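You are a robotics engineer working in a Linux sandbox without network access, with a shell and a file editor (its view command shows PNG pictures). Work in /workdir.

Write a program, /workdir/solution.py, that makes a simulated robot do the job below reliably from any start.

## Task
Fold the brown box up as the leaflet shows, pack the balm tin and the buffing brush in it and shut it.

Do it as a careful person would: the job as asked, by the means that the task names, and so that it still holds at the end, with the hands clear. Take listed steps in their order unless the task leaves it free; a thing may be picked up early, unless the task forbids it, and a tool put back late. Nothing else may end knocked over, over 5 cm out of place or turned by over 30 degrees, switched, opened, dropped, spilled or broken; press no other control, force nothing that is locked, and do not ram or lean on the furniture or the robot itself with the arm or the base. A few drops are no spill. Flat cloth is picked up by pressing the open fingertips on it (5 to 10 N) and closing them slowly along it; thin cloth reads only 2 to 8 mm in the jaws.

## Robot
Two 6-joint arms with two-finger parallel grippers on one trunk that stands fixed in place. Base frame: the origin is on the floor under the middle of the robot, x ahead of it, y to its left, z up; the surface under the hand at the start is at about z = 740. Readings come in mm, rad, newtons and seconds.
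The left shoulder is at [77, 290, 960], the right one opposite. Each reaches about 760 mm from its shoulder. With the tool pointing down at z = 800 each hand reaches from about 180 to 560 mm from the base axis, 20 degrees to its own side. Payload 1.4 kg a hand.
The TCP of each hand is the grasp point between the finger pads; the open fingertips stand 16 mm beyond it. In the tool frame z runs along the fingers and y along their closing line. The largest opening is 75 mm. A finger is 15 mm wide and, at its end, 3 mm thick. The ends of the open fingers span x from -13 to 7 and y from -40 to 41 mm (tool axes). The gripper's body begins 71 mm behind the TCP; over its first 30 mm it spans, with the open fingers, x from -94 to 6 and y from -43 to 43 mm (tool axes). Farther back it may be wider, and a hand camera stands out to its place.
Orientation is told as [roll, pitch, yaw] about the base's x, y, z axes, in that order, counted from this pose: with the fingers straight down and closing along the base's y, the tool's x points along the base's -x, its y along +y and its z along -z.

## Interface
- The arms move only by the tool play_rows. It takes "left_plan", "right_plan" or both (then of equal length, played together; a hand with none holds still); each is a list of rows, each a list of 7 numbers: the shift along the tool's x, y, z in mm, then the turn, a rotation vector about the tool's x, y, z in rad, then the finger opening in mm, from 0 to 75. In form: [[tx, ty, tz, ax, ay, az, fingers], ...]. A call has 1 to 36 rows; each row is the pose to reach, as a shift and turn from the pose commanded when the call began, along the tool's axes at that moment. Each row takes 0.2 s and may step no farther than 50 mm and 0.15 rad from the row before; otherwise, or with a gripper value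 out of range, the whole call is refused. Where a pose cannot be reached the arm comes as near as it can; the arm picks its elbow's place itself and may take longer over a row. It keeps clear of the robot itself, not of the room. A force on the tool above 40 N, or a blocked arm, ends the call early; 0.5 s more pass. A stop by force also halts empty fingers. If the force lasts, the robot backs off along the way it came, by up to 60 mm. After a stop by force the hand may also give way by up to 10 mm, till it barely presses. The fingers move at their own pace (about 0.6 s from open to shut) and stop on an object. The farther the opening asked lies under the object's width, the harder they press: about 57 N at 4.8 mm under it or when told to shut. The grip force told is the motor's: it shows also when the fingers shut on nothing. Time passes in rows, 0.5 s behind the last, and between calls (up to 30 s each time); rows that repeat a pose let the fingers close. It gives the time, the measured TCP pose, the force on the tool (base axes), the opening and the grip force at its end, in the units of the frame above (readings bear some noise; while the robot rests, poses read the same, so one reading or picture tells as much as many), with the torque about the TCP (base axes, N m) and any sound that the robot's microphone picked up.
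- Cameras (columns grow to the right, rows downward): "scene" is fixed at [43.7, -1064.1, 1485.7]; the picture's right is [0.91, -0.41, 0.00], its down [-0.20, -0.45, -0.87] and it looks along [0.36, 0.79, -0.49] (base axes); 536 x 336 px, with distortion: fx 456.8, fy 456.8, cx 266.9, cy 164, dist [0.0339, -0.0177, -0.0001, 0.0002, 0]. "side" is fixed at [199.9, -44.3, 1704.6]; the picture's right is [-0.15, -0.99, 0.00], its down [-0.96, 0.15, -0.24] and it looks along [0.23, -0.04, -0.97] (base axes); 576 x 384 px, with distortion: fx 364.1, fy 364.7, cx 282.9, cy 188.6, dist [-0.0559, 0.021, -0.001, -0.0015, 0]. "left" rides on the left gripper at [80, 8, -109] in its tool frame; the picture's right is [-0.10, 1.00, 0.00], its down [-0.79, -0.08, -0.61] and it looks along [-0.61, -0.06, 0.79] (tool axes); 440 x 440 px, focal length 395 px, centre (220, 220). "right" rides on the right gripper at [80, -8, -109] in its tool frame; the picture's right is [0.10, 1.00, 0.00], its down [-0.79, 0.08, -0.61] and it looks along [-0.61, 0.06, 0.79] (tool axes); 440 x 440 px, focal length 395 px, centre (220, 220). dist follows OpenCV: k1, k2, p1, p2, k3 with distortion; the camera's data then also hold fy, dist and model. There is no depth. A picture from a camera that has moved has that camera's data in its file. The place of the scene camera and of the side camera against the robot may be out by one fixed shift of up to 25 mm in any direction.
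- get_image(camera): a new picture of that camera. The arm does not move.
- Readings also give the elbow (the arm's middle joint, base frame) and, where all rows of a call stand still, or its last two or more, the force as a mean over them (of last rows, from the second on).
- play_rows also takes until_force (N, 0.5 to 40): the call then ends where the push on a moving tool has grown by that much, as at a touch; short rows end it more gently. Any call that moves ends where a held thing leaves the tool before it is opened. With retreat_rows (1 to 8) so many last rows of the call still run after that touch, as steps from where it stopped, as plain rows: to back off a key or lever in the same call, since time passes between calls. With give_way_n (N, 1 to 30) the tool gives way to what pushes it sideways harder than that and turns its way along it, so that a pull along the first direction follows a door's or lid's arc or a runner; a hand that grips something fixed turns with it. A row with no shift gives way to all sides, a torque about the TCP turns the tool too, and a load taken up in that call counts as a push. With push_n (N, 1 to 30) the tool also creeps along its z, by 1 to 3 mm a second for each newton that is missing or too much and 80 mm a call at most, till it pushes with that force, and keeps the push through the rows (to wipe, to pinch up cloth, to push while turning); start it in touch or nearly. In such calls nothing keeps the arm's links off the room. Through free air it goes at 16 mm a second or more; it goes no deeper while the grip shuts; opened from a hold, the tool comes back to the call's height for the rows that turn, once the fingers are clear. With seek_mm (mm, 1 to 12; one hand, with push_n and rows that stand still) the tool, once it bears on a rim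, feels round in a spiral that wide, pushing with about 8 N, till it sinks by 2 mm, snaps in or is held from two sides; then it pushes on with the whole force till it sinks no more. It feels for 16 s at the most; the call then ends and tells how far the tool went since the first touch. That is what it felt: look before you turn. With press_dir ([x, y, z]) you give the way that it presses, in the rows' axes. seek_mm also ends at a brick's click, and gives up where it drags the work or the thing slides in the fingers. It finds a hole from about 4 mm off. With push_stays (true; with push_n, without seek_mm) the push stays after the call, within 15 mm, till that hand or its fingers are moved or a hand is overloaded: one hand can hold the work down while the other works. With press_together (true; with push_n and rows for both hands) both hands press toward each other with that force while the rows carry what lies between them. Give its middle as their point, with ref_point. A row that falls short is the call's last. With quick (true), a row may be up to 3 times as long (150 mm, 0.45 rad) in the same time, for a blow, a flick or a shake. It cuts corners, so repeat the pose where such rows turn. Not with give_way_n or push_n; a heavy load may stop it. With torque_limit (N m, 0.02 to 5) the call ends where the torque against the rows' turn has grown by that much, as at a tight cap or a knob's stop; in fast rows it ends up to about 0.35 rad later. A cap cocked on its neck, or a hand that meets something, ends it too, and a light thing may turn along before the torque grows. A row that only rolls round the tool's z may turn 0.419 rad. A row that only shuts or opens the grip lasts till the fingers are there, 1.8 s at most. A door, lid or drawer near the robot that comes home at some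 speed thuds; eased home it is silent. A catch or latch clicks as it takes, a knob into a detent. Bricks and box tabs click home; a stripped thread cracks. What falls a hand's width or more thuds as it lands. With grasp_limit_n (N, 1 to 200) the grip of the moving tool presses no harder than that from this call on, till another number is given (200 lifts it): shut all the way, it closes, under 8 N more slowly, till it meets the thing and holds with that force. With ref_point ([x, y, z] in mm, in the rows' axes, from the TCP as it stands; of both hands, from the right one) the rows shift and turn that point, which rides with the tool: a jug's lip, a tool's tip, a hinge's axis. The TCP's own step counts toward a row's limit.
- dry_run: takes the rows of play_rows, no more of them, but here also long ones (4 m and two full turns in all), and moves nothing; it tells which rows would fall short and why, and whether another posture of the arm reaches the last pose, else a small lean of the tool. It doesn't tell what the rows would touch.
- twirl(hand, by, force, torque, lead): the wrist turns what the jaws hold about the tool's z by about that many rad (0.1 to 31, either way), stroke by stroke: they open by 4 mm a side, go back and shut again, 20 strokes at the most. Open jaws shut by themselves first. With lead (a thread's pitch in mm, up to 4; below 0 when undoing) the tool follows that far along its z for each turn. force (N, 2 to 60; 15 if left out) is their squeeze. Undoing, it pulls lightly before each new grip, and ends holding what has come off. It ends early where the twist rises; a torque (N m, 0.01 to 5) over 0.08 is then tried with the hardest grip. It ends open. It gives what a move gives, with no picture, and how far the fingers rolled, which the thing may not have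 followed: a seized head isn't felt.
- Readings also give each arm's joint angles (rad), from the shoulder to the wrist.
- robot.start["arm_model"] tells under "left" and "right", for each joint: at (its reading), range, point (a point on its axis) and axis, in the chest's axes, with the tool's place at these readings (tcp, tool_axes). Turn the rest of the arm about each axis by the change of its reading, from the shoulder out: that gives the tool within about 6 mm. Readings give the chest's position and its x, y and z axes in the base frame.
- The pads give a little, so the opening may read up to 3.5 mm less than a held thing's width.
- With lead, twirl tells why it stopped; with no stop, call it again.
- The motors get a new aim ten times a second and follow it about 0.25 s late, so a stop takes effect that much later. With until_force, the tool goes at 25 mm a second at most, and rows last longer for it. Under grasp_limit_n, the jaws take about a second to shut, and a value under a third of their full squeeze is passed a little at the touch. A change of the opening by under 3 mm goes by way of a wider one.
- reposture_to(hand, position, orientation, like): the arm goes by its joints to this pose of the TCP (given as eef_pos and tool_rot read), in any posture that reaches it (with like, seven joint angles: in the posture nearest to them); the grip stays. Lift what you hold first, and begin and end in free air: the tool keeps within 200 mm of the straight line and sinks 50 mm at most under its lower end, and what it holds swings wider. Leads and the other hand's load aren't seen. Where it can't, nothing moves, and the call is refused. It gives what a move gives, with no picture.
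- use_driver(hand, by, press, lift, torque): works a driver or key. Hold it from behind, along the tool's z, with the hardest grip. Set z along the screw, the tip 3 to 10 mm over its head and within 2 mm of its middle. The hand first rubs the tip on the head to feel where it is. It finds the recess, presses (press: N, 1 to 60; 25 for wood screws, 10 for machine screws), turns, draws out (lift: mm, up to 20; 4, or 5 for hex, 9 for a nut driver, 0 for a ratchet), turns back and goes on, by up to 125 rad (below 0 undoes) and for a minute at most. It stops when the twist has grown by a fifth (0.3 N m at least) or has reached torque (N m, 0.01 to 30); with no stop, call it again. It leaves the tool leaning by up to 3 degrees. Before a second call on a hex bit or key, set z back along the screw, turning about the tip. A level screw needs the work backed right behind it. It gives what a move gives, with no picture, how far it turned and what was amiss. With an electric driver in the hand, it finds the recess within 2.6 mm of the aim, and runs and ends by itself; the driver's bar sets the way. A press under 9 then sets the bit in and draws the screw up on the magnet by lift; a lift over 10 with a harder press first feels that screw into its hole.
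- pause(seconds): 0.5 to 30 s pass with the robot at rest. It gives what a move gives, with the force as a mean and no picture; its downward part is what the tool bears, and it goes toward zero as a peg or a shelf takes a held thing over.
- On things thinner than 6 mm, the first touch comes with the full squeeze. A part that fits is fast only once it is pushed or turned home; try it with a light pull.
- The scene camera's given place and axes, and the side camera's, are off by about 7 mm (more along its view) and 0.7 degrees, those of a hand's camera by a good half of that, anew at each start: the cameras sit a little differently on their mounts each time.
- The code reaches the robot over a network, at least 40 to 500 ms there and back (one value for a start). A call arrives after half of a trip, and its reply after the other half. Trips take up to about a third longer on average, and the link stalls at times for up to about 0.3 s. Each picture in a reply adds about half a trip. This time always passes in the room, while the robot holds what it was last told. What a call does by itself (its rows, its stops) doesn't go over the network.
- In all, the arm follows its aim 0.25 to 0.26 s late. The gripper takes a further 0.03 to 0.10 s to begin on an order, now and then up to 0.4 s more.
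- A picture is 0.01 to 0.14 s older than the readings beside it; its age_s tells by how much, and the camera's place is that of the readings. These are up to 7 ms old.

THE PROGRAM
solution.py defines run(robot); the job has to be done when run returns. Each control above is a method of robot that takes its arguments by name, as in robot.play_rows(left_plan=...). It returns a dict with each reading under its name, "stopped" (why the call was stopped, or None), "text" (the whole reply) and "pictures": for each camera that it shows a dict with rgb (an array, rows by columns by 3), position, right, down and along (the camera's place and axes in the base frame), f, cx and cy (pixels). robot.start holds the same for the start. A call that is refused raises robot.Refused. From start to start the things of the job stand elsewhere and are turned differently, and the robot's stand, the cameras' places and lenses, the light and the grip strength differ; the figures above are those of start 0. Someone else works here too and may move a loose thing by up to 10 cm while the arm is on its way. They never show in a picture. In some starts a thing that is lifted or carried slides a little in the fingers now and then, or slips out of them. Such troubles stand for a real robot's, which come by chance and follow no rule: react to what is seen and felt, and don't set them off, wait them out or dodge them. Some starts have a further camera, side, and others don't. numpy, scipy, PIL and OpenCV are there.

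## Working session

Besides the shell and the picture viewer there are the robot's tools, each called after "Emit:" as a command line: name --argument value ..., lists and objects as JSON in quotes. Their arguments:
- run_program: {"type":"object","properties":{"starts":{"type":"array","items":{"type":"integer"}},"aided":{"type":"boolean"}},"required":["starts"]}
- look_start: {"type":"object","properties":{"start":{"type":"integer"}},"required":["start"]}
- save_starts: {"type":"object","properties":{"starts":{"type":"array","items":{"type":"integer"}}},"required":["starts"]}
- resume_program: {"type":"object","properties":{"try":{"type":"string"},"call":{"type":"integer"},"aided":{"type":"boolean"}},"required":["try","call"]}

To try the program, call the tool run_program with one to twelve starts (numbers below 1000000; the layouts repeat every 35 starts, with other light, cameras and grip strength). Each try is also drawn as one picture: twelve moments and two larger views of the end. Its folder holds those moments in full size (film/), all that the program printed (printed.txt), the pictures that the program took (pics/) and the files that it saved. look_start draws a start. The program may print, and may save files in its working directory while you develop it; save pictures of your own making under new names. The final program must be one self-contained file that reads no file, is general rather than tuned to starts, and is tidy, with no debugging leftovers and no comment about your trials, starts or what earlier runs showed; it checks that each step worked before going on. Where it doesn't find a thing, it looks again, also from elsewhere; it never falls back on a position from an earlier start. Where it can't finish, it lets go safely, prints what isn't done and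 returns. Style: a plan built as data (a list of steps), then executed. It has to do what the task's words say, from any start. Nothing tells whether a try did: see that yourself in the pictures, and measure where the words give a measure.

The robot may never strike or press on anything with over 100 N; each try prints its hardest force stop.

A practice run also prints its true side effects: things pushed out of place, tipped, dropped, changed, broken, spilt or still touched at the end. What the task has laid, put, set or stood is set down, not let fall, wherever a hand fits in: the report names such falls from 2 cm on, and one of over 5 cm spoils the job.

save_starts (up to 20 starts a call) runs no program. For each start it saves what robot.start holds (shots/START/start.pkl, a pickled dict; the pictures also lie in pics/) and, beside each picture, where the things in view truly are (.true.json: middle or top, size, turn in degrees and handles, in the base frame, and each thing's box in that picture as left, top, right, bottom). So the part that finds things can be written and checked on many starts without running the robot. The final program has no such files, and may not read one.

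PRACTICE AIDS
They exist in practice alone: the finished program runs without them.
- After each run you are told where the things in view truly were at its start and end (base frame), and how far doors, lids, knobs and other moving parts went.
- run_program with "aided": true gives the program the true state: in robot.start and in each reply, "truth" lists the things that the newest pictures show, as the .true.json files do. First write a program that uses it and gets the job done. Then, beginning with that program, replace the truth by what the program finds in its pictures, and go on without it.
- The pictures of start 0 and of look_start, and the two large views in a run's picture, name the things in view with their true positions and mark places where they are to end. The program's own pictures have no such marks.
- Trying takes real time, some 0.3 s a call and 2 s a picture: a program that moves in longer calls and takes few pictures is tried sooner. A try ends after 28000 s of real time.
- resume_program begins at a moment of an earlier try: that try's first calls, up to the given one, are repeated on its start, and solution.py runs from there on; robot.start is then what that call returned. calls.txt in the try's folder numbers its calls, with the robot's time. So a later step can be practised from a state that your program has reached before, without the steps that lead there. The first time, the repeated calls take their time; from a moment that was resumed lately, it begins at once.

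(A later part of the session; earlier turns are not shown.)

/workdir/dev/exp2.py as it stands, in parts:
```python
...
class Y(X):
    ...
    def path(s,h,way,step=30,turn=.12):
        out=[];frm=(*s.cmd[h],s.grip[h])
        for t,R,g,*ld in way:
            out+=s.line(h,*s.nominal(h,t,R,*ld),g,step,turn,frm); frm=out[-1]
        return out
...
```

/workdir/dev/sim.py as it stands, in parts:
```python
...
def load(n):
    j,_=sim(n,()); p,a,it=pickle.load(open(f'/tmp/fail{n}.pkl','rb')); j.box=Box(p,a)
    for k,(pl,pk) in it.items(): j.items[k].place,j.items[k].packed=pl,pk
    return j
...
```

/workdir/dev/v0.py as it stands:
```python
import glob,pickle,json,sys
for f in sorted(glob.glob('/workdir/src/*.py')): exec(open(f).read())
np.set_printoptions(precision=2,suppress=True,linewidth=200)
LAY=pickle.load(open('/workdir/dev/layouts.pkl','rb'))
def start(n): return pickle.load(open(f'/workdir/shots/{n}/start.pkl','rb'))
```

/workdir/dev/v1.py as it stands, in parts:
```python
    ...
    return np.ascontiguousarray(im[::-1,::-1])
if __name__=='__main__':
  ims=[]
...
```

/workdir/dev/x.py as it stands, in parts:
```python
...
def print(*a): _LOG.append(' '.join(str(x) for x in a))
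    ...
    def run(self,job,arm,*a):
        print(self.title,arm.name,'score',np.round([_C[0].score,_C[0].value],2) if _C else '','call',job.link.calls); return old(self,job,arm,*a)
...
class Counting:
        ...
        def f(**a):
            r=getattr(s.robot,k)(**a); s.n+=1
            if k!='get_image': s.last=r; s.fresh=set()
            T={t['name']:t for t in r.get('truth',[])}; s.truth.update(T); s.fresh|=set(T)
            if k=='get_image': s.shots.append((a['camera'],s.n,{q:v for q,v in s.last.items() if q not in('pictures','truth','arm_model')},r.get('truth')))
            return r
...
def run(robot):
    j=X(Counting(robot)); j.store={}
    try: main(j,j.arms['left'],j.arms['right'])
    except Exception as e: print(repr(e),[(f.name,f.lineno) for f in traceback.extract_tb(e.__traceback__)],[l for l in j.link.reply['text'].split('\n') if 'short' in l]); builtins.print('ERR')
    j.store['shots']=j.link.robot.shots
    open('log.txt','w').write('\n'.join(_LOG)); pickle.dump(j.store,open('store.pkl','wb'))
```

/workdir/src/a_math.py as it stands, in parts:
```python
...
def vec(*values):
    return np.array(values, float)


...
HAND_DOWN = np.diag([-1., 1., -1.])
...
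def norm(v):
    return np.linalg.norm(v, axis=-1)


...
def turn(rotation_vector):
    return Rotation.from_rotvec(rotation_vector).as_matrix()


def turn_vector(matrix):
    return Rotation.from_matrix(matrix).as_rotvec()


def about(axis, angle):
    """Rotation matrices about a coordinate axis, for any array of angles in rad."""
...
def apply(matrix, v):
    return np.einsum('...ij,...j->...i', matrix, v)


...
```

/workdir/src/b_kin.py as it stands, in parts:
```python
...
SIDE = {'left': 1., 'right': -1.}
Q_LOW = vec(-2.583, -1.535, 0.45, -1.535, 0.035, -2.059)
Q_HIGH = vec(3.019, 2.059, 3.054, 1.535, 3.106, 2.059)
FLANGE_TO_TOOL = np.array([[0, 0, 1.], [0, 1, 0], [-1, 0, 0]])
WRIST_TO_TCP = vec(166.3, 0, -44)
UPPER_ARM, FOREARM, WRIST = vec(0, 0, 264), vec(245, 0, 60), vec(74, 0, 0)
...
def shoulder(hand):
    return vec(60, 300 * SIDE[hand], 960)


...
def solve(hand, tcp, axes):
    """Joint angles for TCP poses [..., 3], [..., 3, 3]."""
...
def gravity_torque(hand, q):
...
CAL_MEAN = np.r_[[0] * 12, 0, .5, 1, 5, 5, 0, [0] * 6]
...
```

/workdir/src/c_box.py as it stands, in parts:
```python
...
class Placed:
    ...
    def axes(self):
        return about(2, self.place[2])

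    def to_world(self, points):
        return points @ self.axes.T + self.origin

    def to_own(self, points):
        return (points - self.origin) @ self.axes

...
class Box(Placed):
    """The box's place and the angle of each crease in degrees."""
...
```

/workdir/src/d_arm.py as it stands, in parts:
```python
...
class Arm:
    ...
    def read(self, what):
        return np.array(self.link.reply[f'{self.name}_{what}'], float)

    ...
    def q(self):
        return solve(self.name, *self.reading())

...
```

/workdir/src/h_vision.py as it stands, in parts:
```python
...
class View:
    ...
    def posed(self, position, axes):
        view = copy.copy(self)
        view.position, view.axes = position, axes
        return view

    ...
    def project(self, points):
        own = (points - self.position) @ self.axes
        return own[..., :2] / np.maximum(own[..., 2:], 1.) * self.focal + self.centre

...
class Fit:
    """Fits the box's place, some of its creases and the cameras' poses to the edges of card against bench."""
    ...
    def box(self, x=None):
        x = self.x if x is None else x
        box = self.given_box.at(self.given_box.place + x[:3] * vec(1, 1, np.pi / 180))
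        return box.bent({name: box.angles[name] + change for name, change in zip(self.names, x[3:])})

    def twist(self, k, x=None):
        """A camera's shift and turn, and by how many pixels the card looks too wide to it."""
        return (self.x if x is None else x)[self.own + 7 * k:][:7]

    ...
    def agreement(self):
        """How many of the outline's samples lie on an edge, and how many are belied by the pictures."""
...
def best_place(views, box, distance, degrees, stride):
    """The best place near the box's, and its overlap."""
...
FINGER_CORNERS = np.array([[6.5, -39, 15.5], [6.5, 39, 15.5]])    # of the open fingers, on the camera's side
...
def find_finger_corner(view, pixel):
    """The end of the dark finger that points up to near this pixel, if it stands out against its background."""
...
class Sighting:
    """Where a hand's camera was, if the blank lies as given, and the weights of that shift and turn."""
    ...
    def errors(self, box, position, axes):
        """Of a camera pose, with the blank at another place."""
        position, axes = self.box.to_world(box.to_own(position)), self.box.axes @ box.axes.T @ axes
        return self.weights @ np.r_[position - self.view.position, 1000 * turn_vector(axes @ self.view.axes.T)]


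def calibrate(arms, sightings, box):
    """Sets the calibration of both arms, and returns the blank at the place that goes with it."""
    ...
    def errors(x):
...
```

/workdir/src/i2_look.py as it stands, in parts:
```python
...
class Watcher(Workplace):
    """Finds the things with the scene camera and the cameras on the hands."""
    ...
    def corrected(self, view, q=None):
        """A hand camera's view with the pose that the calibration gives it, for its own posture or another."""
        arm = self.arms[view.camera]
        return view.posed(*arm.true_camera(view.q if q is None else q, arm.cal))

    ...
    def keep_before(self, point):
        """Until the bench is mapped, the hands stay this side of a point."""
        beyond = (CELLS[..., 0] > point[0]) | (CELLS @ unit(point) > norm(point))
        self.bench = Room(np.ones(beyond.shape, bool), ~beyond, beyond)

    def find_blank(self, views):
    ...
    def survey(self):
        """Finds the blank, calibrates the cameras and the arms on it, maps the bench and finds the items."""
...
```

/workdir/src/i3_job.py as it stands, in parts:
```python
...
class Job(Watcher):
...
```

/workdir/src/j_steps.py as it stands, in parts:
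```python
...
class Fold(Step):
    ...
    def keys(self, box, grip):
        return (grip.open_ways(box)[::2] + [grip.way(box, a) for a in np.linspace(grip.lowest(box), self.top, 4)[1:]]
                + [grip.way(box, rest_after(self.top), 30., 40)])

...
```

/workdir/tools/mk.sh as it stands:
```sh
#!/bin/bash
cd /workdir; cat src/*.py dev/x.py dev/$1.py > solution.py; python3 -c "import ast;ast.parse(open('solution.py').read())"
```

View /workdir/v/a.png

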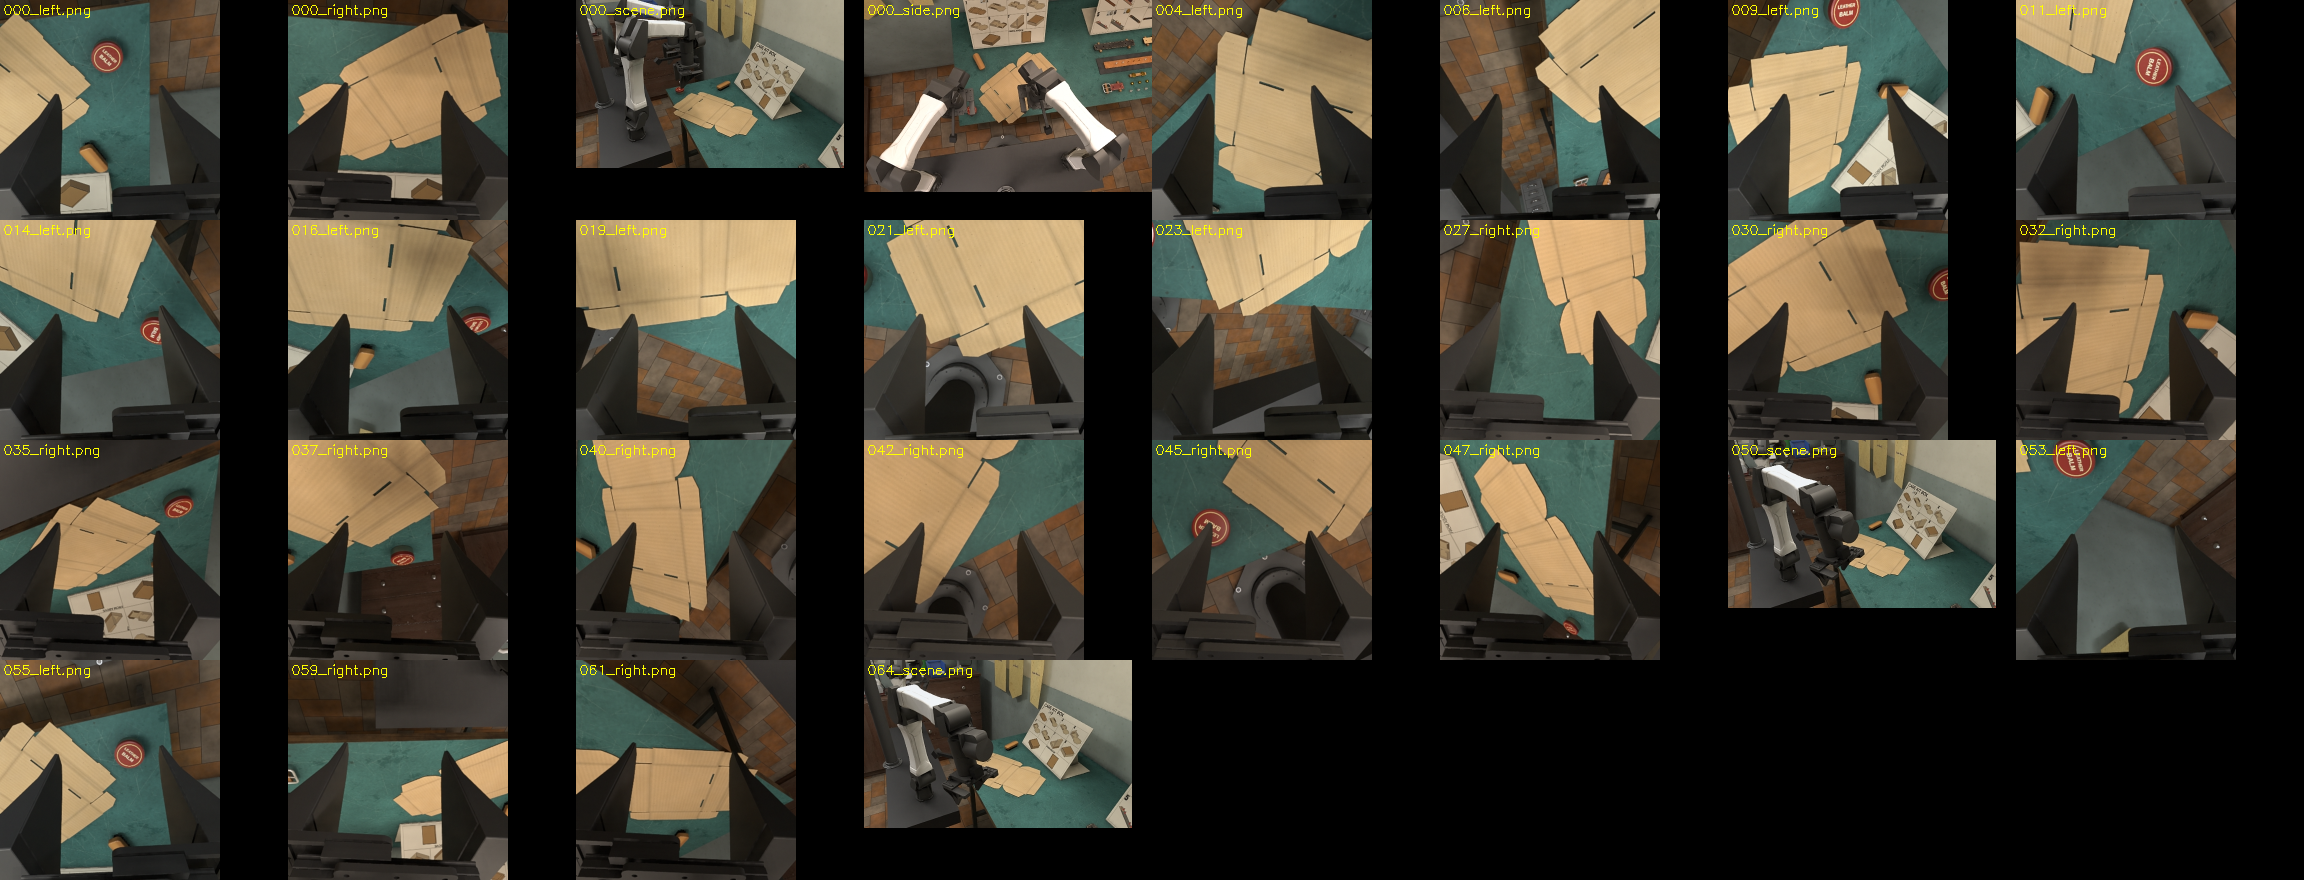

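```bash
cd /workdir; export OMP_NUM_THREADS=1 OPENBLAS_NUM_THREADS=1; cat > dev/replay.py <<'E'
exec(open('/workdir/dev/v0.py').read())
import time,os
from PIL import Image
def pic(path):
    d=json.load(open(path[:-4]+'.json')); d['rgb']=np.array(Image.open(path).convert('RGB')); return d
class Tape:
    class Refused(Exception): pass
    def __init__(s,run):
        s.dir=glob.glob(f'/workdir/runs/{run}')[0]; s.n=int(s.dir.split('start')[1]); s.store=pickle.load(open(s.dir+'/store.pkl','rb'))
        s.files=[f for f in sorted(glob.glob(s.dir+'/pics/*.png'),key=lambda f:int(os.path.basename(f).split('_')[0])) if '/000_' not in f]
        s.shots=s.store['shots']; s.start=dict(s.store.get('start') or start(s.n%35)); s.start['pictures']={c:pic(f'{s.dir}/pics/000_{c}.png') for c in('left','right','scene')}
    def view(s,j,k):
        cam,_,reply,truth=s.shots[k]; j.link.reply=reply; return j.view(cam,pic(s.files[k]))
def job(run):
    t=Tape(run); j=Job(t); return t,j
E
cat > /tmp/p.py <<'E'
exec(open('/workdir/dev/replay.py').read())
for n in (0,20,26):
    s=start(n); print(s['chest position'],s['chest axes'][0],[np.round(x['point']) for x in s['arm_model']['left']['joints']][:2] if 'joints' in s['arm_model']['left'] else s['arm_model']['left'].keys())
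    t,j=job(f'072_start{n}')
    print('q check',np.abs([ (np.array(r['left_joint angles'])[[0,1,3,4,5,6]]-solve('left',np.array(r['left_eef_pos']),Rotation.from_euler('xyz',r['left_tool_rot']).as_matrix()@HAND_DOWN)) for _,_,r,_ in t.shots]).max(0)*1000)
    j.keep_before(vec(520,1)); j.box=j.find_blank([j.view('scene',t.start['pictures']['scene'])])
    V=[t.view(j,k) for k in range(19)][:18]
    j.calibrate(V); tr=LAY[n]; print(n,j.box.place[:2]-tr[2][:2])
    for v in V:
        c=j.corrected(v); S=Sighting(c,j.box,(6,4,2)); f=Fit([S.view],j.box,[1e-3]*3,{},[(1,1)]); d=S.view.position-c.position; r=turn_vector(S.view.axes@c.axes.T)*1000
        print(v.camera[0],v.q,f.agreement(),(d+np.cross(r/1000,c.axes[:,2]*300)).round(1),r.round(1),norm(S.errors(j.box,c.position,c.axes)).round(1))
E
python3 /tmp/p.py
```

```text
[-0.0, -0.0, 960.1] [1.0, -0.0002, 0.0] dict_keys(['at', 'range', 'point', 'axis', 'slides', 'tcp', 'tool_axes'])
q check [1.66 2.   2.86 3.18 1.26 1.74]
0 [0.83 2.59]
l [0.73 0.62 1.47 0.94 1.28 0.07] (np.int64(90), np.int64(1)) [0.4 0.6 1.1] [ 6.  -3.   0.5] 1.1
l [ 1.07  0.1   2.03  0.66  1.68 -0.5 ] (np.int64(58), np.int64(1)) [-0.8  0.8  0.7] [1.1 3.1 0.2] 1.1
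l [1.14 0.4  1.58 1.21 2.13 0.36] (np.int64(176), np.int64(2)) [ 0.4 -0.   0.4] [-0.  -2.2  0.7] 0.9
l [ 0.23 -0.02  2.24  0.58  1.19  1.25] (np.int64(71), np.int64(1)) [-0.4 -0.1  1.6] [ 5.4 -1.7  0.7] 0.7
l [0.89 0.1  2.12 0.57 1.78 1.8 ] (np.int64(79), np.int64(0)) [ 0.4 -1.5 -1.1] [ 5.5 -2.9 -8.1] 2.9
l [1.03 0.86 0.95 1.38 1.9  1.86] (np.int64(80), np.int64(0)) [ 0.2 -0.7  0.1] [ 1.8 -6.3 -5.4] 1.7
l [ 1.03  0.97  0.58  1.33  1.74 -1.47] (np.int64(73), np.int64(0)) [ 0.2  0.8 -1. ] [-8.5  2.4  3.2] 1.0
l [ 1.29  0.67  1.49  0.92  2.22 -1.63] (np.int64(57), np.int64(3)) [-1.3  1.4 -1.1] [ 8.4  2.8 -1.3] 1.9
l [ 0.69 -0.15  2.44  0.2   1.27 -1.87] (np.int64(95), np.int64(1)) [0.3 0.9 1. ] [-0.3  0.2 -0.7] 1.0
r [-0.47 -0.16  2.22  1.09  1.    0.79] (np.int64(139), np.int64(5)) [-1.4  0.4  1.2] [ 1.  -0.5  0.6] 1.7
r [0.67 0.55 1.28 1.36 1.58 0.68] (np.int64(141), np.int64(5)) [-0.2  0.4  0.8] [ 8.8 -5.7  0.4] 2.1
r [0.71 0.18 2.13 0.32 1.55 1.63] (np.int64(120), np.int64(0)) [ 0.5 -1.5 -0.9] [-2.1 -7.2  0.2] 2.6
r [1.38 0.21 1.79 1.08 1.99 1.85] (np.int64(149), np.int64(0)) [-1.  -0.7 -0.3] [-0.6  0.6  2.4] 1.4
r [ 0.42  0.16  2.01  0.79  1.22 -0.85] (np.int64(57), np.int64(0)) [-0.2 -1.4 -0.5] [-6.7  1.8 -3.5] 2.0
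r [ 0.6  -0.65  2.79  0.42  1.97 -1.36] (np.int64(131), np.int64(1)) [ 0.2  0.5 -0.3] [ 6.3 -0.1  0.2] 1.8
r [ 0.93  0.18  2.13  0.87  2.19 -1.73] (np.int64(52), np.int64(0)) [ 1.4 -1.  -3.1] [-4.2 -0.2 -3.2] 1.9
r [ 1.26  0.94  0.95  1.42  2.21 -1.4 ] (np.int64(52), np.int64(0)) [0.1 1.4 0.4] [-3.   6.4  0.4] 1.6
r [-0.46 -0.86  2.75  0.65  1.24 -1.77] (np.int64(214), np.int64(1)) [ 0.5 -0.4  0.3] [ 0.4 -0.4 -0.4] 0.8
[0.1, -0.1, 960.0] [1.0, -0.0002, 0.0] dict_keys(['at', 'range', 'point', 'axis', 'slides', 'tcp', 'tool_axes'])
q check [1.33 1.97 3.45 1.6  1.96 1.3 ]
20 [-6.26  5.58]
l [ 0.59  0.35  1.9   0.27  1.58 -1.45] (np.int64(119), np.int64(0)) [0.3 0.2 2.9] [-5.5 -0.8  2.6] 3.2
l [ 1.12  0.11  2.4  -0.17  1.87 -1.84] (np.int64(50), np.int64(0)) [-0.5 -3.2 -2.8] [6.4 2.2 0.2] 1.2
l [ 1.14  0.74  1.22  0.81  2.1  -1.85] (np.int64(66), np.int64(1)) [ 2.8 -0.2  0.6] [ 0.5 -5.   4.8] 3.6
l [ 0.84  0.86  0.9   1.19  1.74 -1.17] (np.int64(91), np.int64(2)) [-0.2 -0.1  0.7] [3.3 6.3 0.5] 0.7
l [0.8  0.72 1.36 0.67 1.54 0.09] (np.int64(127), np.int64(0)) [-1.1 -0.2 -1.2] [ 3.5  0.2 -2.5] 2.3
l [1.05 0.95 0.81 1.03 1.87 0.58] (np.int64(150), np.int64(1)) [-1.4 -1.9 -0.1] [-1.3  2.6 -5.1] 2.8
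l [0.76 0.93 0.73 1.23 1.23 0.27] (np.int64(145), np.int64(2)) [0.8 2.4 0.7] [ 1.2 -2.5  5.3] 3.2
l [0.67 0.64 1.51 0.68 0.88 0.84] (np.int64(100), np.int64(1)) [-0.9 -0.1  0.8] [ 1.   1.  -2.4] 1.3
l [0.86 0.52 1.81 0.18 1.29 1.91] (np.int64(78), np.int64(2)) [ 1.3  0.  -0.9] [ 7.4 -1.   2.6] 1.7
r [-0.93  0.29  2.11  0.78  0.77  0.87] (np.int64(75), np.int64(3)) [ 0.7 -1.  -0.9] [ 4.5 -2.3  1.6] 1.0
r [0.13 0.26 1.57 1.32 1.54 1.56] (np.int64(89), np.int64(1)) [ 1.  -0.1  1.2] [ 1.5  4.3 -0.2] 1.1
r [0.7  0.88 0.96 1.41 1.87 1.15] (np.int64(129), np.int64(0)) [0.2 1.9 0.1] [-2.9 -3.4  0.1] 2.2
r [ 0.14 -0.13  2.41  0.7   1.94  1.8 ] (np.int64(35), np.int64(0)) [-0.1  1.7  0.5] [2.1 2.7 6.7] 1.8
r [-0.59 -0.81  2.82  0.45  1.41  1.45] (np.int64(47), np.int64(0)) [-0.3 -0.4 -0.4] [-1.2 -0.8  0.8] 0.5
r [ 0.09  0.3   1.6   1.04  1.54 -1.28] (np.int64(138), np.int64(3)) [-0.5  0.2  0.7] [ 1.2  0.9 -2.4] 1.5
r [ 1.07  0.09  2.39  0.63  2.39 -1.89] (np.int64(54), np.int64(0)) [-0.1 -2.3 -1.4] [2.7 0.3 1.5] 1.4
r [ 0.37  0.19  2.24 -0.12  1.71 -1.8 ] (np.int64(82), np.int64(0)) [ 0.1  0.8 -1.5] [-3.9  0.6  2.9] 1.8
r [-0.1  -0.78  2.88  0.25  1.41 -1.75] (np.int64(146), np.int64(4)) [ 1.   0.  -1.4] [ 0.9 -6.  -2.5] 2.0
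[-0.0, 0.0, 959.9] [1.0, 0.0, 0.0] dict_keys(['at', 'range', 'point', 'axis', 'slides', 'tcp', 'tool_axes'])
q check [2.13 1.84 2.67 2.05 1.97 2.08]
26 [14.55 -1.23]
l [-0.07  0.35  1.56  1.29  1.79 -1.15] (np.int64(145), np.int64(1)) [ 1.  -1.   0.2] [-6.  -3.   4.8] 3.0
l [ 0.74  0.41  1.95  0.92  2.28 -0.88] (np.int64(59), np.int64(0)) [-2.   0.   0.1] [-0.3  2.7 -2.3] 2.1
l [ 0.86  0.93  1.    1.    2.38 -1.55] (np.int64(73), np.int64(0)) [ 0.8  0.3 -0.4] [-4.5 -2.7  5. ] 2.0
l [ 0.65 -0.3   2.38  0.73  2.15 -1.77] (np.int64(103), np.int64(1)) [0.3 0.3 0.1] [ 6.4  1.  -0.4] 1.2
l [-0.26 -0.77  2.82  0.42  1.47 -1.67] (np.int64(219), np.int64(2)) [-0.1  1.8 -0. ] [ 0.6 -1.4  2.8] 2.4
l [-0.94  0.45  1.97  1.13  0.83  0.46] (np.int64(117), np.int64(1)) [ 0.5 -0.3  0.1] [ 4.3 -2.  -7.2] 3.1
l [-0.3   0.15  2.11  0.6   1.61  0.5 ] (np.int64(71), np.int64(0)) [ 1.6 -0.5 -1.6] [-2.3 -1.1  0.4] 1.9
l [0.6  0.33 1.77 0.67 1.79 1.71] (np.int64(162), np.int64(3)) [-0.7 -1.5  1.4] [ 0.2  1.7 -8. ] 3.6
l [-0.14 -0.68  2.91  0.25  1.43  1.97] (np.int64(110), np.int64(0)) [ 0.2  1.4 -0.6] [2.8 2.1 5.3] 2.4
r [0.54 0.55 1.67 0.37 1.06 1.56] (np.int64(134), np.int64(3)) [ 0.3 -0.5  1.3] [-2.2 -0.7 -1.1] 1.5
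r [0.87 0.52 1.57 0.43 1.66 1.59] (np.int64(156), np.int64(0)) [-2.6  3.4  0. ] [2.9 2.3 6.4] 4.9
r [1.04 1.03 0.79 0.71 1.58 1.63] (np.int64(163), np.int64(0)) [-0.5  0.8  0.8] [-0.4 -8.3  0.9] 3.1
r [ 1.14  0.83  0.89  1.    1.7  -0.15] (np.int64(121), np.int64(0)) [ 2.2 -0.2 -1.2] [-0.1 -2.3 -8.4] 3.1
r [ 0.74  0.64  1.24  0.83  1.64 -1.36] (np.int64(187), np.int64(1)) [ 3.  -0.6  0.1] [  0.5   0.3 -10.9] 5.4
r [ 0.96  0.94  0.9   0.87  1.59 -1.73] (np.int64(93), np.int64(2)) [-0.3  1.5  0.2] [ 0.8 -2.4 -3.1] 1.5
r [ 1.23  1.17  0.66  0.81  2.14 -1.53] (np.int64(113), np.int64(1)) [-3.7  2.  -1.4] [-1.  -2.7  7.2] 5.2
r [ 1.33  0.65  1.56  0.29  2.15 -1.67] (np.int64(105), np.int64(0)) [-0.7 -1.4 -1.9] [-4.9 -4.4 -0.6] 2.7
r [ 0.81  0.4   2.04 -0.04  1.65 -1.85] (np.int64(154), np.int64(1)) [ 1.5 -0.9  0.5] [-0.3 -0.6 -4. ] 2.3
```

```bash
cd /workdir; cat > dev/s2.py <<'E'
SURVEY_VIEWS=40
_sw=Arm.swing; DIRS=[]
def _swing(s,postures,gap,**o): s.last=postures[-1]-postures[-2]; s.goal=postures[-1]; _sw(s,postures,gap,**o)
Arm.swing=_swing
_vf=Watcher.view_from
def _view_from(s,arm,p):
    r=_vf(s,arm,p)
    if r: DIRS.append((arm.last,arm.goal))
    return r
Watcher.view_from=_view_from
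def main(j,L,R):
    j.store['dirs']=DIRS; j.search_around=lambda:1/0; j.calibrate=lambda v:0
    j.survey()
E
tools/mk.sh s2
```

```text
(no output)
```

Emit:
run_program --starts '[3,20,26]'

```text
start 3: the program ran to its end; ended at 252 s after 164 calls; force stops 0; side effects: none; picture: runs/073_start3/film.png
truly, at the start (base frame, mm): brown box middle [431.0, -93.0, 741.0], turned 144.0 degrees; balm tin middle [441.0, 124.0, 752.0], turned -102.0 degrees; brown box inside top [430.0, -94.0, 743.0], turned 144.0 degrees; buffing brush middle [564.0, 168.0, 754.0], turned -71.0 degrees; brown box right back ear middle [285.0, -100.0, 741.0], turned to 0.0 degrees (shut 90.0, open 0.0); brown box back wall middle [375.0, -168.0, 741.0], turned to -0.0 degrees (shut 90.0, open 0.0); brown box right side middle [339.0, -26.0, 741.0], turned to 0.0 degrees (shut 90.0, open 0.0); brown box right lid wing middle [238.0, -180.0, 741.0], turned to 0.0 degrees (shut 90.0, open 0.0); brown box lid middle [323.0, -239.0, 741.0], turned to -0.0 degrees (shut 90.0, open 0.0); brown box left back ear middle [467.0, -234.0, 741.0], turned to 0.0 degrees (shut 90.0, open 0.0); brown box right front ear middle [396.0, 51.0, 741.0], turned to -0.0 degrees (shut 90.0, open 0.0); brown box lid flap middle [274.0, -306.0, 741.0], turned to 0.0 degrees (shut 90.0, open 0.0); brown box front wall middle [486.0, -18.0, 741.0], turned to -0.0 degrees (shut 90.0, open 0.0); brown box left lid wing middle [405.0, -302.0, 741.0], turned to 0.0 degrees (shut 90.0, open 0.0); brown box left side middle [522.0, -160.0, 741.0], turned to 0.0 degrees (shut 90.0, open 0.0); brown box wall top middle [501.0, 3.0, 741.0], turned to -0.0 degrees (shut 90.0, open 0.0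)
truly, at the end (base frame, mm): brown box middle [431.0, -93.0, 741.0], turned 144.0 degrees; balm tin middle [441.0, 124.0, 752.0], turned -102.0 degrees; brown box inside top [430.0, -94.0, 743.0], turned 144.0 degrees; buffing brush middle [564.0, 168.0, 754.0], turned -71.0 degrees; buckle tab middle [330.0, -616.0, 755.0], turned -90.0 degrees; strap rest middle [330.0, -618.0, 746.0], turned -90.0 degrees; brown box lid flap middle [274.0, -306.0, 741.0], turned to 0.0 degrees (shut 90.0, open 0.0); brown box left lid wing middle [405.0, -302.0, 741.0], turned to 0.0 degrees (shut 90.0, open 0.0); brown box lid middle [323.0, -239.0, 741.0], turned to -0.0 degrees (shut 90.0, open 0.0); washer rest middle [382.0, -785.0, 746.0], turned -90.0 degrees
truly, parts that move: brown box right back ear turns from 90 (shut) to 0 (open) degrees: 0 at the start, 0 to 0 on the way, 0 at the end; brown box back wall turns from 90 (shut) to 0 (open) degrees: -0 at the start, -0 to -0 on the way, -0 at the end; brown box right side turns from 90 (shut) to 0 (open) degrees: 0 at the start, 0 to 0 on the way, 0 at the end; brown box right lid wing turns from 90 (shut) to 0 (open) degrees: 0 at the start, 0 to 0 on the way, 0 at the end; brown box lid turns from 90 (shut) to 0 (open) degrees: -0 at the start, -0 to -0 on the way, -0 at the end; brown box left back ear turns from 90 (shut) to 0 (open) degrees: 0 at the start, 0 to 0 on the way, 0 at the end; brown box right front ear turns from 90 (shut) to 0 (open) degrees: -0 at the start, -0 to -0 on the way, -0 at the end; brown box lid flap turns from 90 (shut) to 0 (open) degrees: 0 at the start, 0 to 0 on the way, 0 at the end
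ERR

start 20: the program ran to its end; ended at 199 s after 164 calls; force stops 0; side effects: none; picture: runs/073_start20/film.png
truly, at the start (base frame, mm): brown box middle [527.0, -208.0, 741.0], turned 150.0 degrees; balm tin middle [426.0, -7.0, 752.0], turned 63.0 degrees; brown box inside top [527.0, -210.0, 743.0], turned 150.0 degrees; buffing brush middle [651.0, 103.0, 754.0], turned 7.0 degrees; brown box right back ear middle [383.0, -232.0, 741.0], turned to 0.0 degrees (shut 90.0, open 0.0); brown box right lid wing middle [346.0, -316.0, 741.0], turned to 0.0 degrees (shut 90.0, open 0.0); brown box right side middle [430.0, -152.0, 741.0], turned to 0.0 degrees (shut 90.0, open 0.0); brown box back wall middle [481.0, -289.0, 741.0], turned to -0.0 degrees (shut 90.0, open 0.0); brown box lid middle [437.0, -365.0, 741.0], turned to 0.0 degrees (shut 90.0, open 0.0); brown box lid flap middle [395.0, -437.0, 741.0], turned to 0.0 degrees (shut 90.0, open 0.0); brown box right front ear middle [477.0, -69.0, 741.0], turned to -0.0 degrees (shut 90.0, open 0.0); brown box left lid wing middle [525.0, -419.0, 741.0], turned to 0.0 degrees (shut 90.0, open 0.0); brown box left back ear middle [579.0, -345.0, 741.0], turned to 0.0 degrees (shut 90.0, open 0.0); brown box front wall middle [574.0, -128.0, 741.0], turned to -0.0 degrees (shut 90.0, open 0.0); brown box wall top middle [587.0, -106.0, 741.0], turned to -0.0 degrees (shut 90.0, open 0.0); brown box left side middle [625.0, -265.0, 741.0], turned to 0.0 degrees (shut 90.0, open 0.0)
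truly, at the end (base frame, mm): brown box middle [527.0, -208.0, 741.0], turned 150.0 degrees; balm tin middle [426.0, -7.0, 752.0], turned 63.0 degrees; brown box inside top [527.0, -210.0, 743.0], turned 150.0 degrees; buffing brush middle [651.0, 103.0, 754.0], turned 7.0 degrees; brown box lid flap middle [395.0, -437.0, 741.0], turned to 0.0 degrees (shut 90.0, open 0.0); brown box right lid wing middle [346.0, -316.0, 741.0], turned to 0.0 degrees (shut 90.0, open 0.0); buckle tab middle [430.0, -666.0, 755.0], turned -90.0 degrees; strap rest middle [430.0, -668.0, 746.0], turned -90.0 degrees; brown box lid middle [437.0, -365.0, 741.0], turned to 0.0 degrees (shut 90.0, open 0.0)
truly, parts that move: brown box right back ear turns from 90 (shut) to 0 (open) degrees: 0 at the start, 0 to 0 on the way, 0 at the end; brown box right lid wing turns from 90 (shut) to 0 (open) degrees: 0 at the start, 0 to 0 on the way, 0 at the end; brown box right side turns from 90 (shut) to 0 (open) degrees: 0 at the start, 0 to 0 on the way, 0 at the end; brown box back wall turns from 90 (shut) to 0 (open) degrees: -0 at the start, -0 to -0 on the way, -0 at the end; brown box lid turns from 90 (shut) to 0 (open) degrees: 0 at the start, 0 to 0 on the way, 0 at the end; brown box lid flap turns from 90 (shut) to 0 (open) degrees: 0 at the start, 0 to 0 on the way, 0 at the end; brown box right front ear turns from 90 (shut) to 0 (open) degrees: -0 at the start, -0 to -0 on the way, -0 at the end; brown box left lid wing turns from 90 (shut) to 0 (open) degrees: 0 at the start, 0 to 0 on the way, 0 at the end
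ERR

start 26: the program ran to its end; ended at 138 s after 144 calls; force stops 0; side effects: none; picture: runs/073_start26/film.png
truly, at the start (base frame, mm): brown box middle [507.0, 288.0, 741.0], turned -140.0 degrees; balm tin middle [280.0, 276.0, 752.0], turned -46.0 degrees; brown box inside top [508.0, 287.0, 743.0], turned -140.0 degrees; buffing brush middle [532.0, 524.0, 754.0], turned -172.0 degrees; brown box inner wall middle [416.0, 398.0, 741.0], turned to 0.0 degrees (shut 90.0, open 0.0); brown box wall top middle [431.0, 379.0, 741.0], turned to -0.0 degrees (shut 90.0, open 0.0); brown box right front ear middle [359.0, 289.0, 741.0], turned to -0.0 degrees (shut 90.0, open 0.0); brown box front wall middle [447.0, 360.0, 741.0], turned to -0.0 degrees (shut 90.0, open 0.0); brown box right back ear middle [480.0, 145.0, 741.0], turned to 0.0 degrees (shut 90.0, open 0.0); brown box right side middle [420.0, 216.0, 741.0], turned to 0.0 degrees (shut 90.0, open 0.0); brown box left front ear middle [533.0, 434.0, 741.0], turned to -0.0 degrees (shut 90.0, open 0.0); brown box right lid wing middle [546.0, 81.0, 741.0], turned to 0.0 degrees (shut 90.0, open 0.0); brown box left side middle [594.0, 361.0, 741.0], turned to 0.0 degrees (shut 90.0, open 0.0); brown box back wall middle [567.0, 217.0, 741.0], turned to -0.0 degrees (shut 90.0, open 0.0); brown box lid middle [623.0, 149.0, 741.0], turned to 0.0 degrees (shut 90.0, open 0.0); brown box left back ear middle [653.0, 290.0, 741.0], turned to 0.0 degrees (shut 90.0, open 0.0)
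truly, at the end (base frame, mm): brown box middle [507.0, 288.0, 741.0], turned -140.0 degrees; balm tin middle [280.0, 276.0, 752.0], turned -46.0 degrees; brown box inside top [508.0, 287.0, 743.0], turned -140.0 degrees; buffing brush middle [532.0, 524.0, 754.0], turned -172.0 degrees; brown box inner wall middle [416.0, 398.0, 741.0], turned to 0.0 degrees (shut 90.0, open 0.0); brown box wall top middle [431.0, 379.0, 741.0], turned to -0.0 degrees (shut 90.0, open 0.0)
truly, parts that move: brown box inner wall turns from 90 (shut) to 0 (open) degrees: 0 at the start, 0 to 0 on the way, 0 at the end; brown box wall top turns from 90 (shut) to 0 (open) degrees: -0 at the start, -0 to -0 on the way, -0 at the end; brown box right front ear turns from 90 (shut) to 0 (open) degrees: -0 at the start, -0 to -0 on the way, -0 at the end; brown box front wall turns from 90 (shut) to 0 (open) degrees: -0 at the start, -0 to -0 on the way, -0 at the end; brown box right back ear turns from 90 (shut) to 0 (open) degrees: 0 at the start, 0 to 0 on the way, 0 at the end; brown box right side turns from 90 (shut) to 0 (open) degrees: 0 at the start, 0 to 0 on the way, 0 at the end; brown box left front ear turns from 90 (shut) to 0 (open) degrees: -0 at the start, -0 to -0 on the way, -0 at the end; brown box right lid wing turns from 90 (shut) to 0 (open) degrees: 0 at the start, 0 to 0 on the way, 0 at the end
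ERR
```

```bash
cd /workdir; export OMP_NUM_THREADS=1 OPENBLAS_NUM_THREADS=1; cat > /tmp/c1.py <<'E'
exec(open('/workdir/dev/replay.py').read())
out={}
for n in (3,20,26):
    t,j=job(f'073_start{n}')
    j.keep_before(vec(520,1)); j.box=j.find_blank([j.view('scene',t.start['pictures']['scene'])])
    V=[t.view(j,k) for k in range(len(t.shots)-1)]
    S=[Sighting(v,best_place([v],j.box,60,8,10)[0],(14,9,5,3)) for v in V[::3]]; box=calibrate(j.arms,S,j.box)
    D=[]
    for v,(d,g) in zip(V,t.store['dirs']):
        f=Fit([j.corrected(v)],box,[1e-3]*3,{},[(15,40)]).run((8,6,4,2,2)); w=f.view(0)
        D.append(dict(h=v.camera,q=v.q,d=d,goal=g,p=w.position,R=w.axes,cov=np.linalg.inv(f.information+np.diag(f.spreads**-2.))[3:9,3:9],bias=f.twist(0)[6],
          tips=[find_finger_corner(v,v.posed(*j.arms[v.camera].mount).project(c)) for c in FINGER_CORNERS]))
    out[n]=dict(D=D,box=box.place,mount={h:a.mount for h,a in j.arms.items()},f={v.camera:(v.focal,v.centre) for v in V})
    print(n,len(D),box.place[:2]-LAY[n][2][:2],np.median([np.sqrt(np.diag(d['cov'])) for d in D],0),np.mean([d['bias'] for d in D]),np.std([d['bias'] for d in D]))
    for h in SIDE: T=np.array([d['tips'] for d in D if d['h']==h]); print(np.isfinite(T[...,0]).sum(0),np.nanmedian(T,0).ravel(),np.nanstd(T,0).ravel())
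pickle.dump(out,open('/tmp/c1.pkl','wb'))
E
python3 /tmp/c1.py
cat > /tmp/c2.py <<'E'
exec(open('/workdir/dev/v0.py').read())
O=pickle.load(open('/tmp/c1.pkl','rb'))
def chain2(hand,q,e):
    s=SIDE[hand]; T=lambda k:turn(e[:,k,3:]/1000) if False else turn(e[k,3:]/1000)
    r1=T(0)@about(2,-s*q[:,0]); p=shoulder(hand)+e[0,:3]
    p=p+r1@(vec(20,0,0)+e[1,:3]); r2=r1@T(1)@about(1,q[:,1])
    p=p+r2@(UPPER_ARM+e[2,:3]); r3=r2@T(2)@about(1,q[:,2]-np.pi/2)
    p=p+r3@(FOREARM+e[3,:3]); r4=r3@T(3)@about(1,q[:,3])
    p=p+r4@(WRIST+e[4,:3]); r5=r4@T(4)@about(2,s*(q[:,4]-np.pi/2))
    p=p+r5@e[5,:3]; r6=r5@T(5)@about(0,-s*q[:,5])
    return p+r6@WRIST_TO_TCP,r6@FLANGE_TO_TOOL
TERMS=dict(off=[25]*6,cam=[4]*3+[6]*3,sag=[.1,.7,2,4,4,.1],foot=[1.5]*3+[4]*3,gain=[10]*6,sgn=[4]*6,dirn=[4]*6,lag=[300]*6,len=[2]*15,twist=[5]*15,sin=[10]*12,sin2=[5]*12,sag6=[10]*6)
def fit(n,h,terms,show=False):
    o=O[n]; D=[d for d in o['D'] if d['h']==h]; q=np.array([d['q'] for d in D]); tau=np.array([gravity_torque(h,x) for x in q]); dr=np.sign([d['d'] for d in D]); lag=np.array([d['goal']-d['q'] for d in D])
    tr=LAY[n]; B=Box(o['box']); Tb=Box((*tr[2][:2],np.radians(tr[3])))
    P=Tb.to_world(B.to_own(np.array([d['p'] for d in D]))); R=Tb.axes@B.axes.T@np.array([d['R'] for d in D])
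    W=np.array([np.linalg.cholesky(np.linalg.inv(d['cov']*.5+np.diag([.3]*3+[1.]*3)**2)).T for d in D])
    tips=np.nanmedian([d['tips'] for d in D],0); f,c=o['f'][h]
    def res(x,full=False):
        u={k:np.zeros(len(v)) for k,v in TERMS.items()}; i=0
        for k in terms: u[k]=x[i:i+len(TERMS[k])]*TERMS[k]; i+=len(TERMS[k])
        qq=q+(u['off']+(u['sag']+u['sag6']+CAL_MEAN[12:18])*tau+u['gain']*(q-(Q_LOW+Q_HIGH)/2)+u['sgn']*np.tanh(tau/.1)+u['dirn']*dr+u['lag']*lag+u['sin'][:6]*np.sin(q)+u['sin'][6:]*np.cos(q)+u['sin2'][:6]*np.sin(2*q)+u['sin2'][6:]*np.cos(2*q))/1000
        e=np.zeros((6,6)); e[0]=u['foot']; e[1:,:3]=u['len'].reshape(5,3); e[1:,3:]=u['twist'].reshape(5,3)
        p,r=chain2(h,qq,e); mp,mr=o['mount'][h]; mp=mp+u['cam'][:3]; mr=turn(u['cam'][3:]/1000)@mr
        cp=p+r@mp; cr=r@mr; z=x[-3:]; Q=about(2,z[2]*.005)
        E=np.c_[cp-((P-Tb.origin)@Q.T+Tb.origin+vec(z[0],z[1],0)*.3),turn_vector(cr@np.swapaxes(Q@R,1,2))*1000]
        own=(FINGER_CORNERS-mp)@mr; w=apply(W,E)
        if full: return u,E,w,cr
        return np.r_[w.ravel(),x,((own[:,:2]/own[:,2:]*f+c-tips)/.4).ravel()]
    r=least_squares(res,np.zeros(3+sum(len(TERMS[k]) for k in terms)),loss='soft_l1',f_scale=2); u,E,w,cr=res(r.x,True)
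    ev=2*r.cost+np.linalg.slogdet(r.jac.T@r.jac)[1]
    if show: print(n,h,{k:u[k].round(1) for k in show},(E[:,:3]+np.cross(E[:,3:]/1000,cr[:,:,2]*300)).std(0),w.std().round(2))
    return ev
base=['off','cam','sag','foot']
if __name__=='__main__':
  b=np.array([fit(n,h,base) for n in O for h in SIDE]); print(b)
  for k in TERMS:
    if k not in base: print(k,(np.array([fit(n,h,base+[k]) for n in O for h in SIDE])-b).round())
E
python3 /tmp/c2.py
```

```text
3 80 [ -9.88 -10.87] [2.14 3.04 2.61 8.56 7.13 3.32] -0.010545370099035417 0.08297476890720724
[32 33] [111.06 186.62 317.88 170.5 ] [3.61 2.88 4.62 2.25]
[32 32] [ 99.38 169.   316.12 188.75] [1.51 2.55 4.57 4.73]
20 80 [-5.72  3.91] [1.69 1.85 2.25 5.42 5.58 3.02] -0.030252799722173495 0.08870914465283909
[30 29] [100.25 189.75 330.12 170.75] [0.69 0.48 0.41 0.68]
[33 25] [114.75 157.25 339.38 177.  ] [2.2  0.48 0.43 3.27]
26 70 [14.95 -1.09] [1.3  1.4  1.91 3.52 4.42 2.27] -0.02107279131777968 0.06340769090256562
[27 30] [122.88 175.5  328.5  158.25] [5.24 1.97 0.46 0.28]
[20 19] [111.25 168.75 333.25 187.  ] [2.6  1.84 0.25 0.2 ]
[486.26 440.31 609.7  489.35 777.98 864.64]
gain [-11.   2.   4.  16.  -2. -92.]
sgn [-57. -24. -23. -42. -51.  -2.]
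dirn [ -66.  -38. -131. -114. -228. -273.]
lag [  -9.  -13.  -58.   -1. -126. -164.]
len [ -9.   3.  -2.  -1.  14. -14.]
twist [ -6.   4. -11.   5.   8.   4.]
sin [ -22.   -6.   -6.    6.    4. -109.]
sin2 [-32.  -7.  -9.   2.  -5. -87.]
sag6 [9. 8. 5. 7. 0. 7.]
```

```bash
cd /workdir; export OMP_NUM_THREADS=1 OPENBLAS_NUM_THREADS=1; cat > /tmp/c3.py <<'E'
s=open('/tmp/c2.py').read(); exec(s[:s.index("if __name__")])
base=base+['dirn','sgn']
TERMS['foot']=[8]*3+[8]*3
b=np.array([fit(n,h,base,['off','cam','sag','foot','dirn','sgn']) for n in O for h in SIDE]); print(b)
for k in TERMS:
    if k not in base: print(k,(np.array([fit(n,h,base+[k]) for n in O for h in SIDE])-b).round())
E
python3 /tmp/c3.py | sed 's/array//g; s/  */ /g'
```

```text
3 left {'off': ([ 1.9, 16.7, 8.5, -16.6, 23. , -5.9]), 'cam': ([ 4.6, 3.7, -2.1, 6. , -0.9, -1.1]), 'sag': ([ 0. , -0.1, -0.6, -0. , -4.8, 0. ]), 'foot': ([ -2.9, -2.3, 2.1, -1.1, -22.7, -0.2]), 'dirn': ([ 0.8, -0.8, 0.1, -0.7, -1. , -1. ]), 'sgn': ([0. , 0.4, 0.2, 2.5, 3.9, 0.5])} [0.76 0.74 0.88] 0.97
3 right {'off': ([ 9.4, 2.4, -3.3, 67. , 23.5, -43.1]), 'cam': ([ 0.7, 4.1, 3.2, 2.4, 7.7, -7.6]), 'sag': ([ 0. , -0.2, -1. , 0.3, -0.7, -0. ]), 'foot': ([15.5, 0.7, -4.7, -2.3, -9.3, 0.9]), 'dirn': ([-0.7, -0.2, 0.3, -0.9, -1.6, -1.2]), 'sgn': ([-0. , 0.6, -0.1, 2.3, 2.2, -1.2])} [0.58 0.63 0.71] 0.87
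20 left {'off': ([-1.5, 7.1, -0.5, 64.5, 2.1, 15.8]), 'cam': ([-3.3, 1.6, 10.4, -0.5, -0. , -1. ]), 'sag': ([-0. , 0.3, -1.6, 0.2, -8.4, 0. ]), 'foot': ([ 12.7, 0.6, -4.6, 3.1, -16.3, 0.2]), 'dirn': ([-0.1, -1. , 0.4, -1. , -2.2, -0.7]), 'sgn': ([-0. , 0.2, -0. , 2.7, 2.2, 2.6])} [0.99 1.01 0.86] 1.18
20 right {'off': ([ -3.4, 7.1, -8.2, 28.8, -2.7, -20.2]), 'cam': ([-4.5, -2.7, 6.9, 1.8, -7.8, -2.8]), 'sag': ([ 0. , -0.3, -0.8, 0.2, 1.5, 0. ]), 'foot': ([ 4.5, 1.5, -3.3, -4. , -10. , -0.3]), 'dirn': ([-1.7, -0.6, 0. , -0.9, -1.6, -1.3]), 'sgn': ([ 0. , 1.2, -0.2, 2.1, 2.1, 1.3])} [0.61 0.69 0.73] 0.85
26 left {'off': ([ -2.9, -11.1, 3.7, -51. , -17.9, -10.4]), 'cam': ([ 2.2, -1.4, -7. , 0.3, 0.8, 2.1]), 'sag': ([-0. , 0. , -2.2, 1.8, -1.6, 0. ]), 'foot': ([-13.8, 0.8, -1.1, 1.1, -2. , 0.3]), 'dirn': ([ 0.6, -0.3, -0. , -2.1, -2.3, -3. ]), 'sgn': ([-0. , 1.4, 0.1, 2.1, 2.8, 4.3])} [0.79 0.94 0.75] 1.29
26 right {'off': ([ -1.7, 37.6, -16.3, -42. , -8.4, 64.4]), 'cam': ([-0.2, 0.1, 7. , 2.5, -3.8, 4.6]), 'sag': ([-0. , -0.7, 0. , -2. , 0.7, 0. ]), 'foot': ([-11.6, -6.3, 5.5, -4.7, -21.6, -0.2]), 'dirn': ([ 1.1, -0.7, 0.3, -2.5, -2.9, -2.5]), 'sgn': ([-0. , 0.8, -0.4, -0.8, -0.5, 2.2])} [1.34 0.82 0.71] 1.74
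[379.36 359.05 453.4 347.81 495.3 563.2 ]
gain [ 9. 14. 3. 13. 17. -60.]
lag [23. 25. 4. 29. 19. -8.]
len [ 3. 9. 7. 3. 16. -29.]
twist [10. 9. 8. 12. 18. 5.]
sin [ 12. 25. 11. 25. 22. -57.]
sin2 [ 11. 27. 12. 28. 21. -59.]
sag6 [10. 12. 6. 12. 10. 10.]
```

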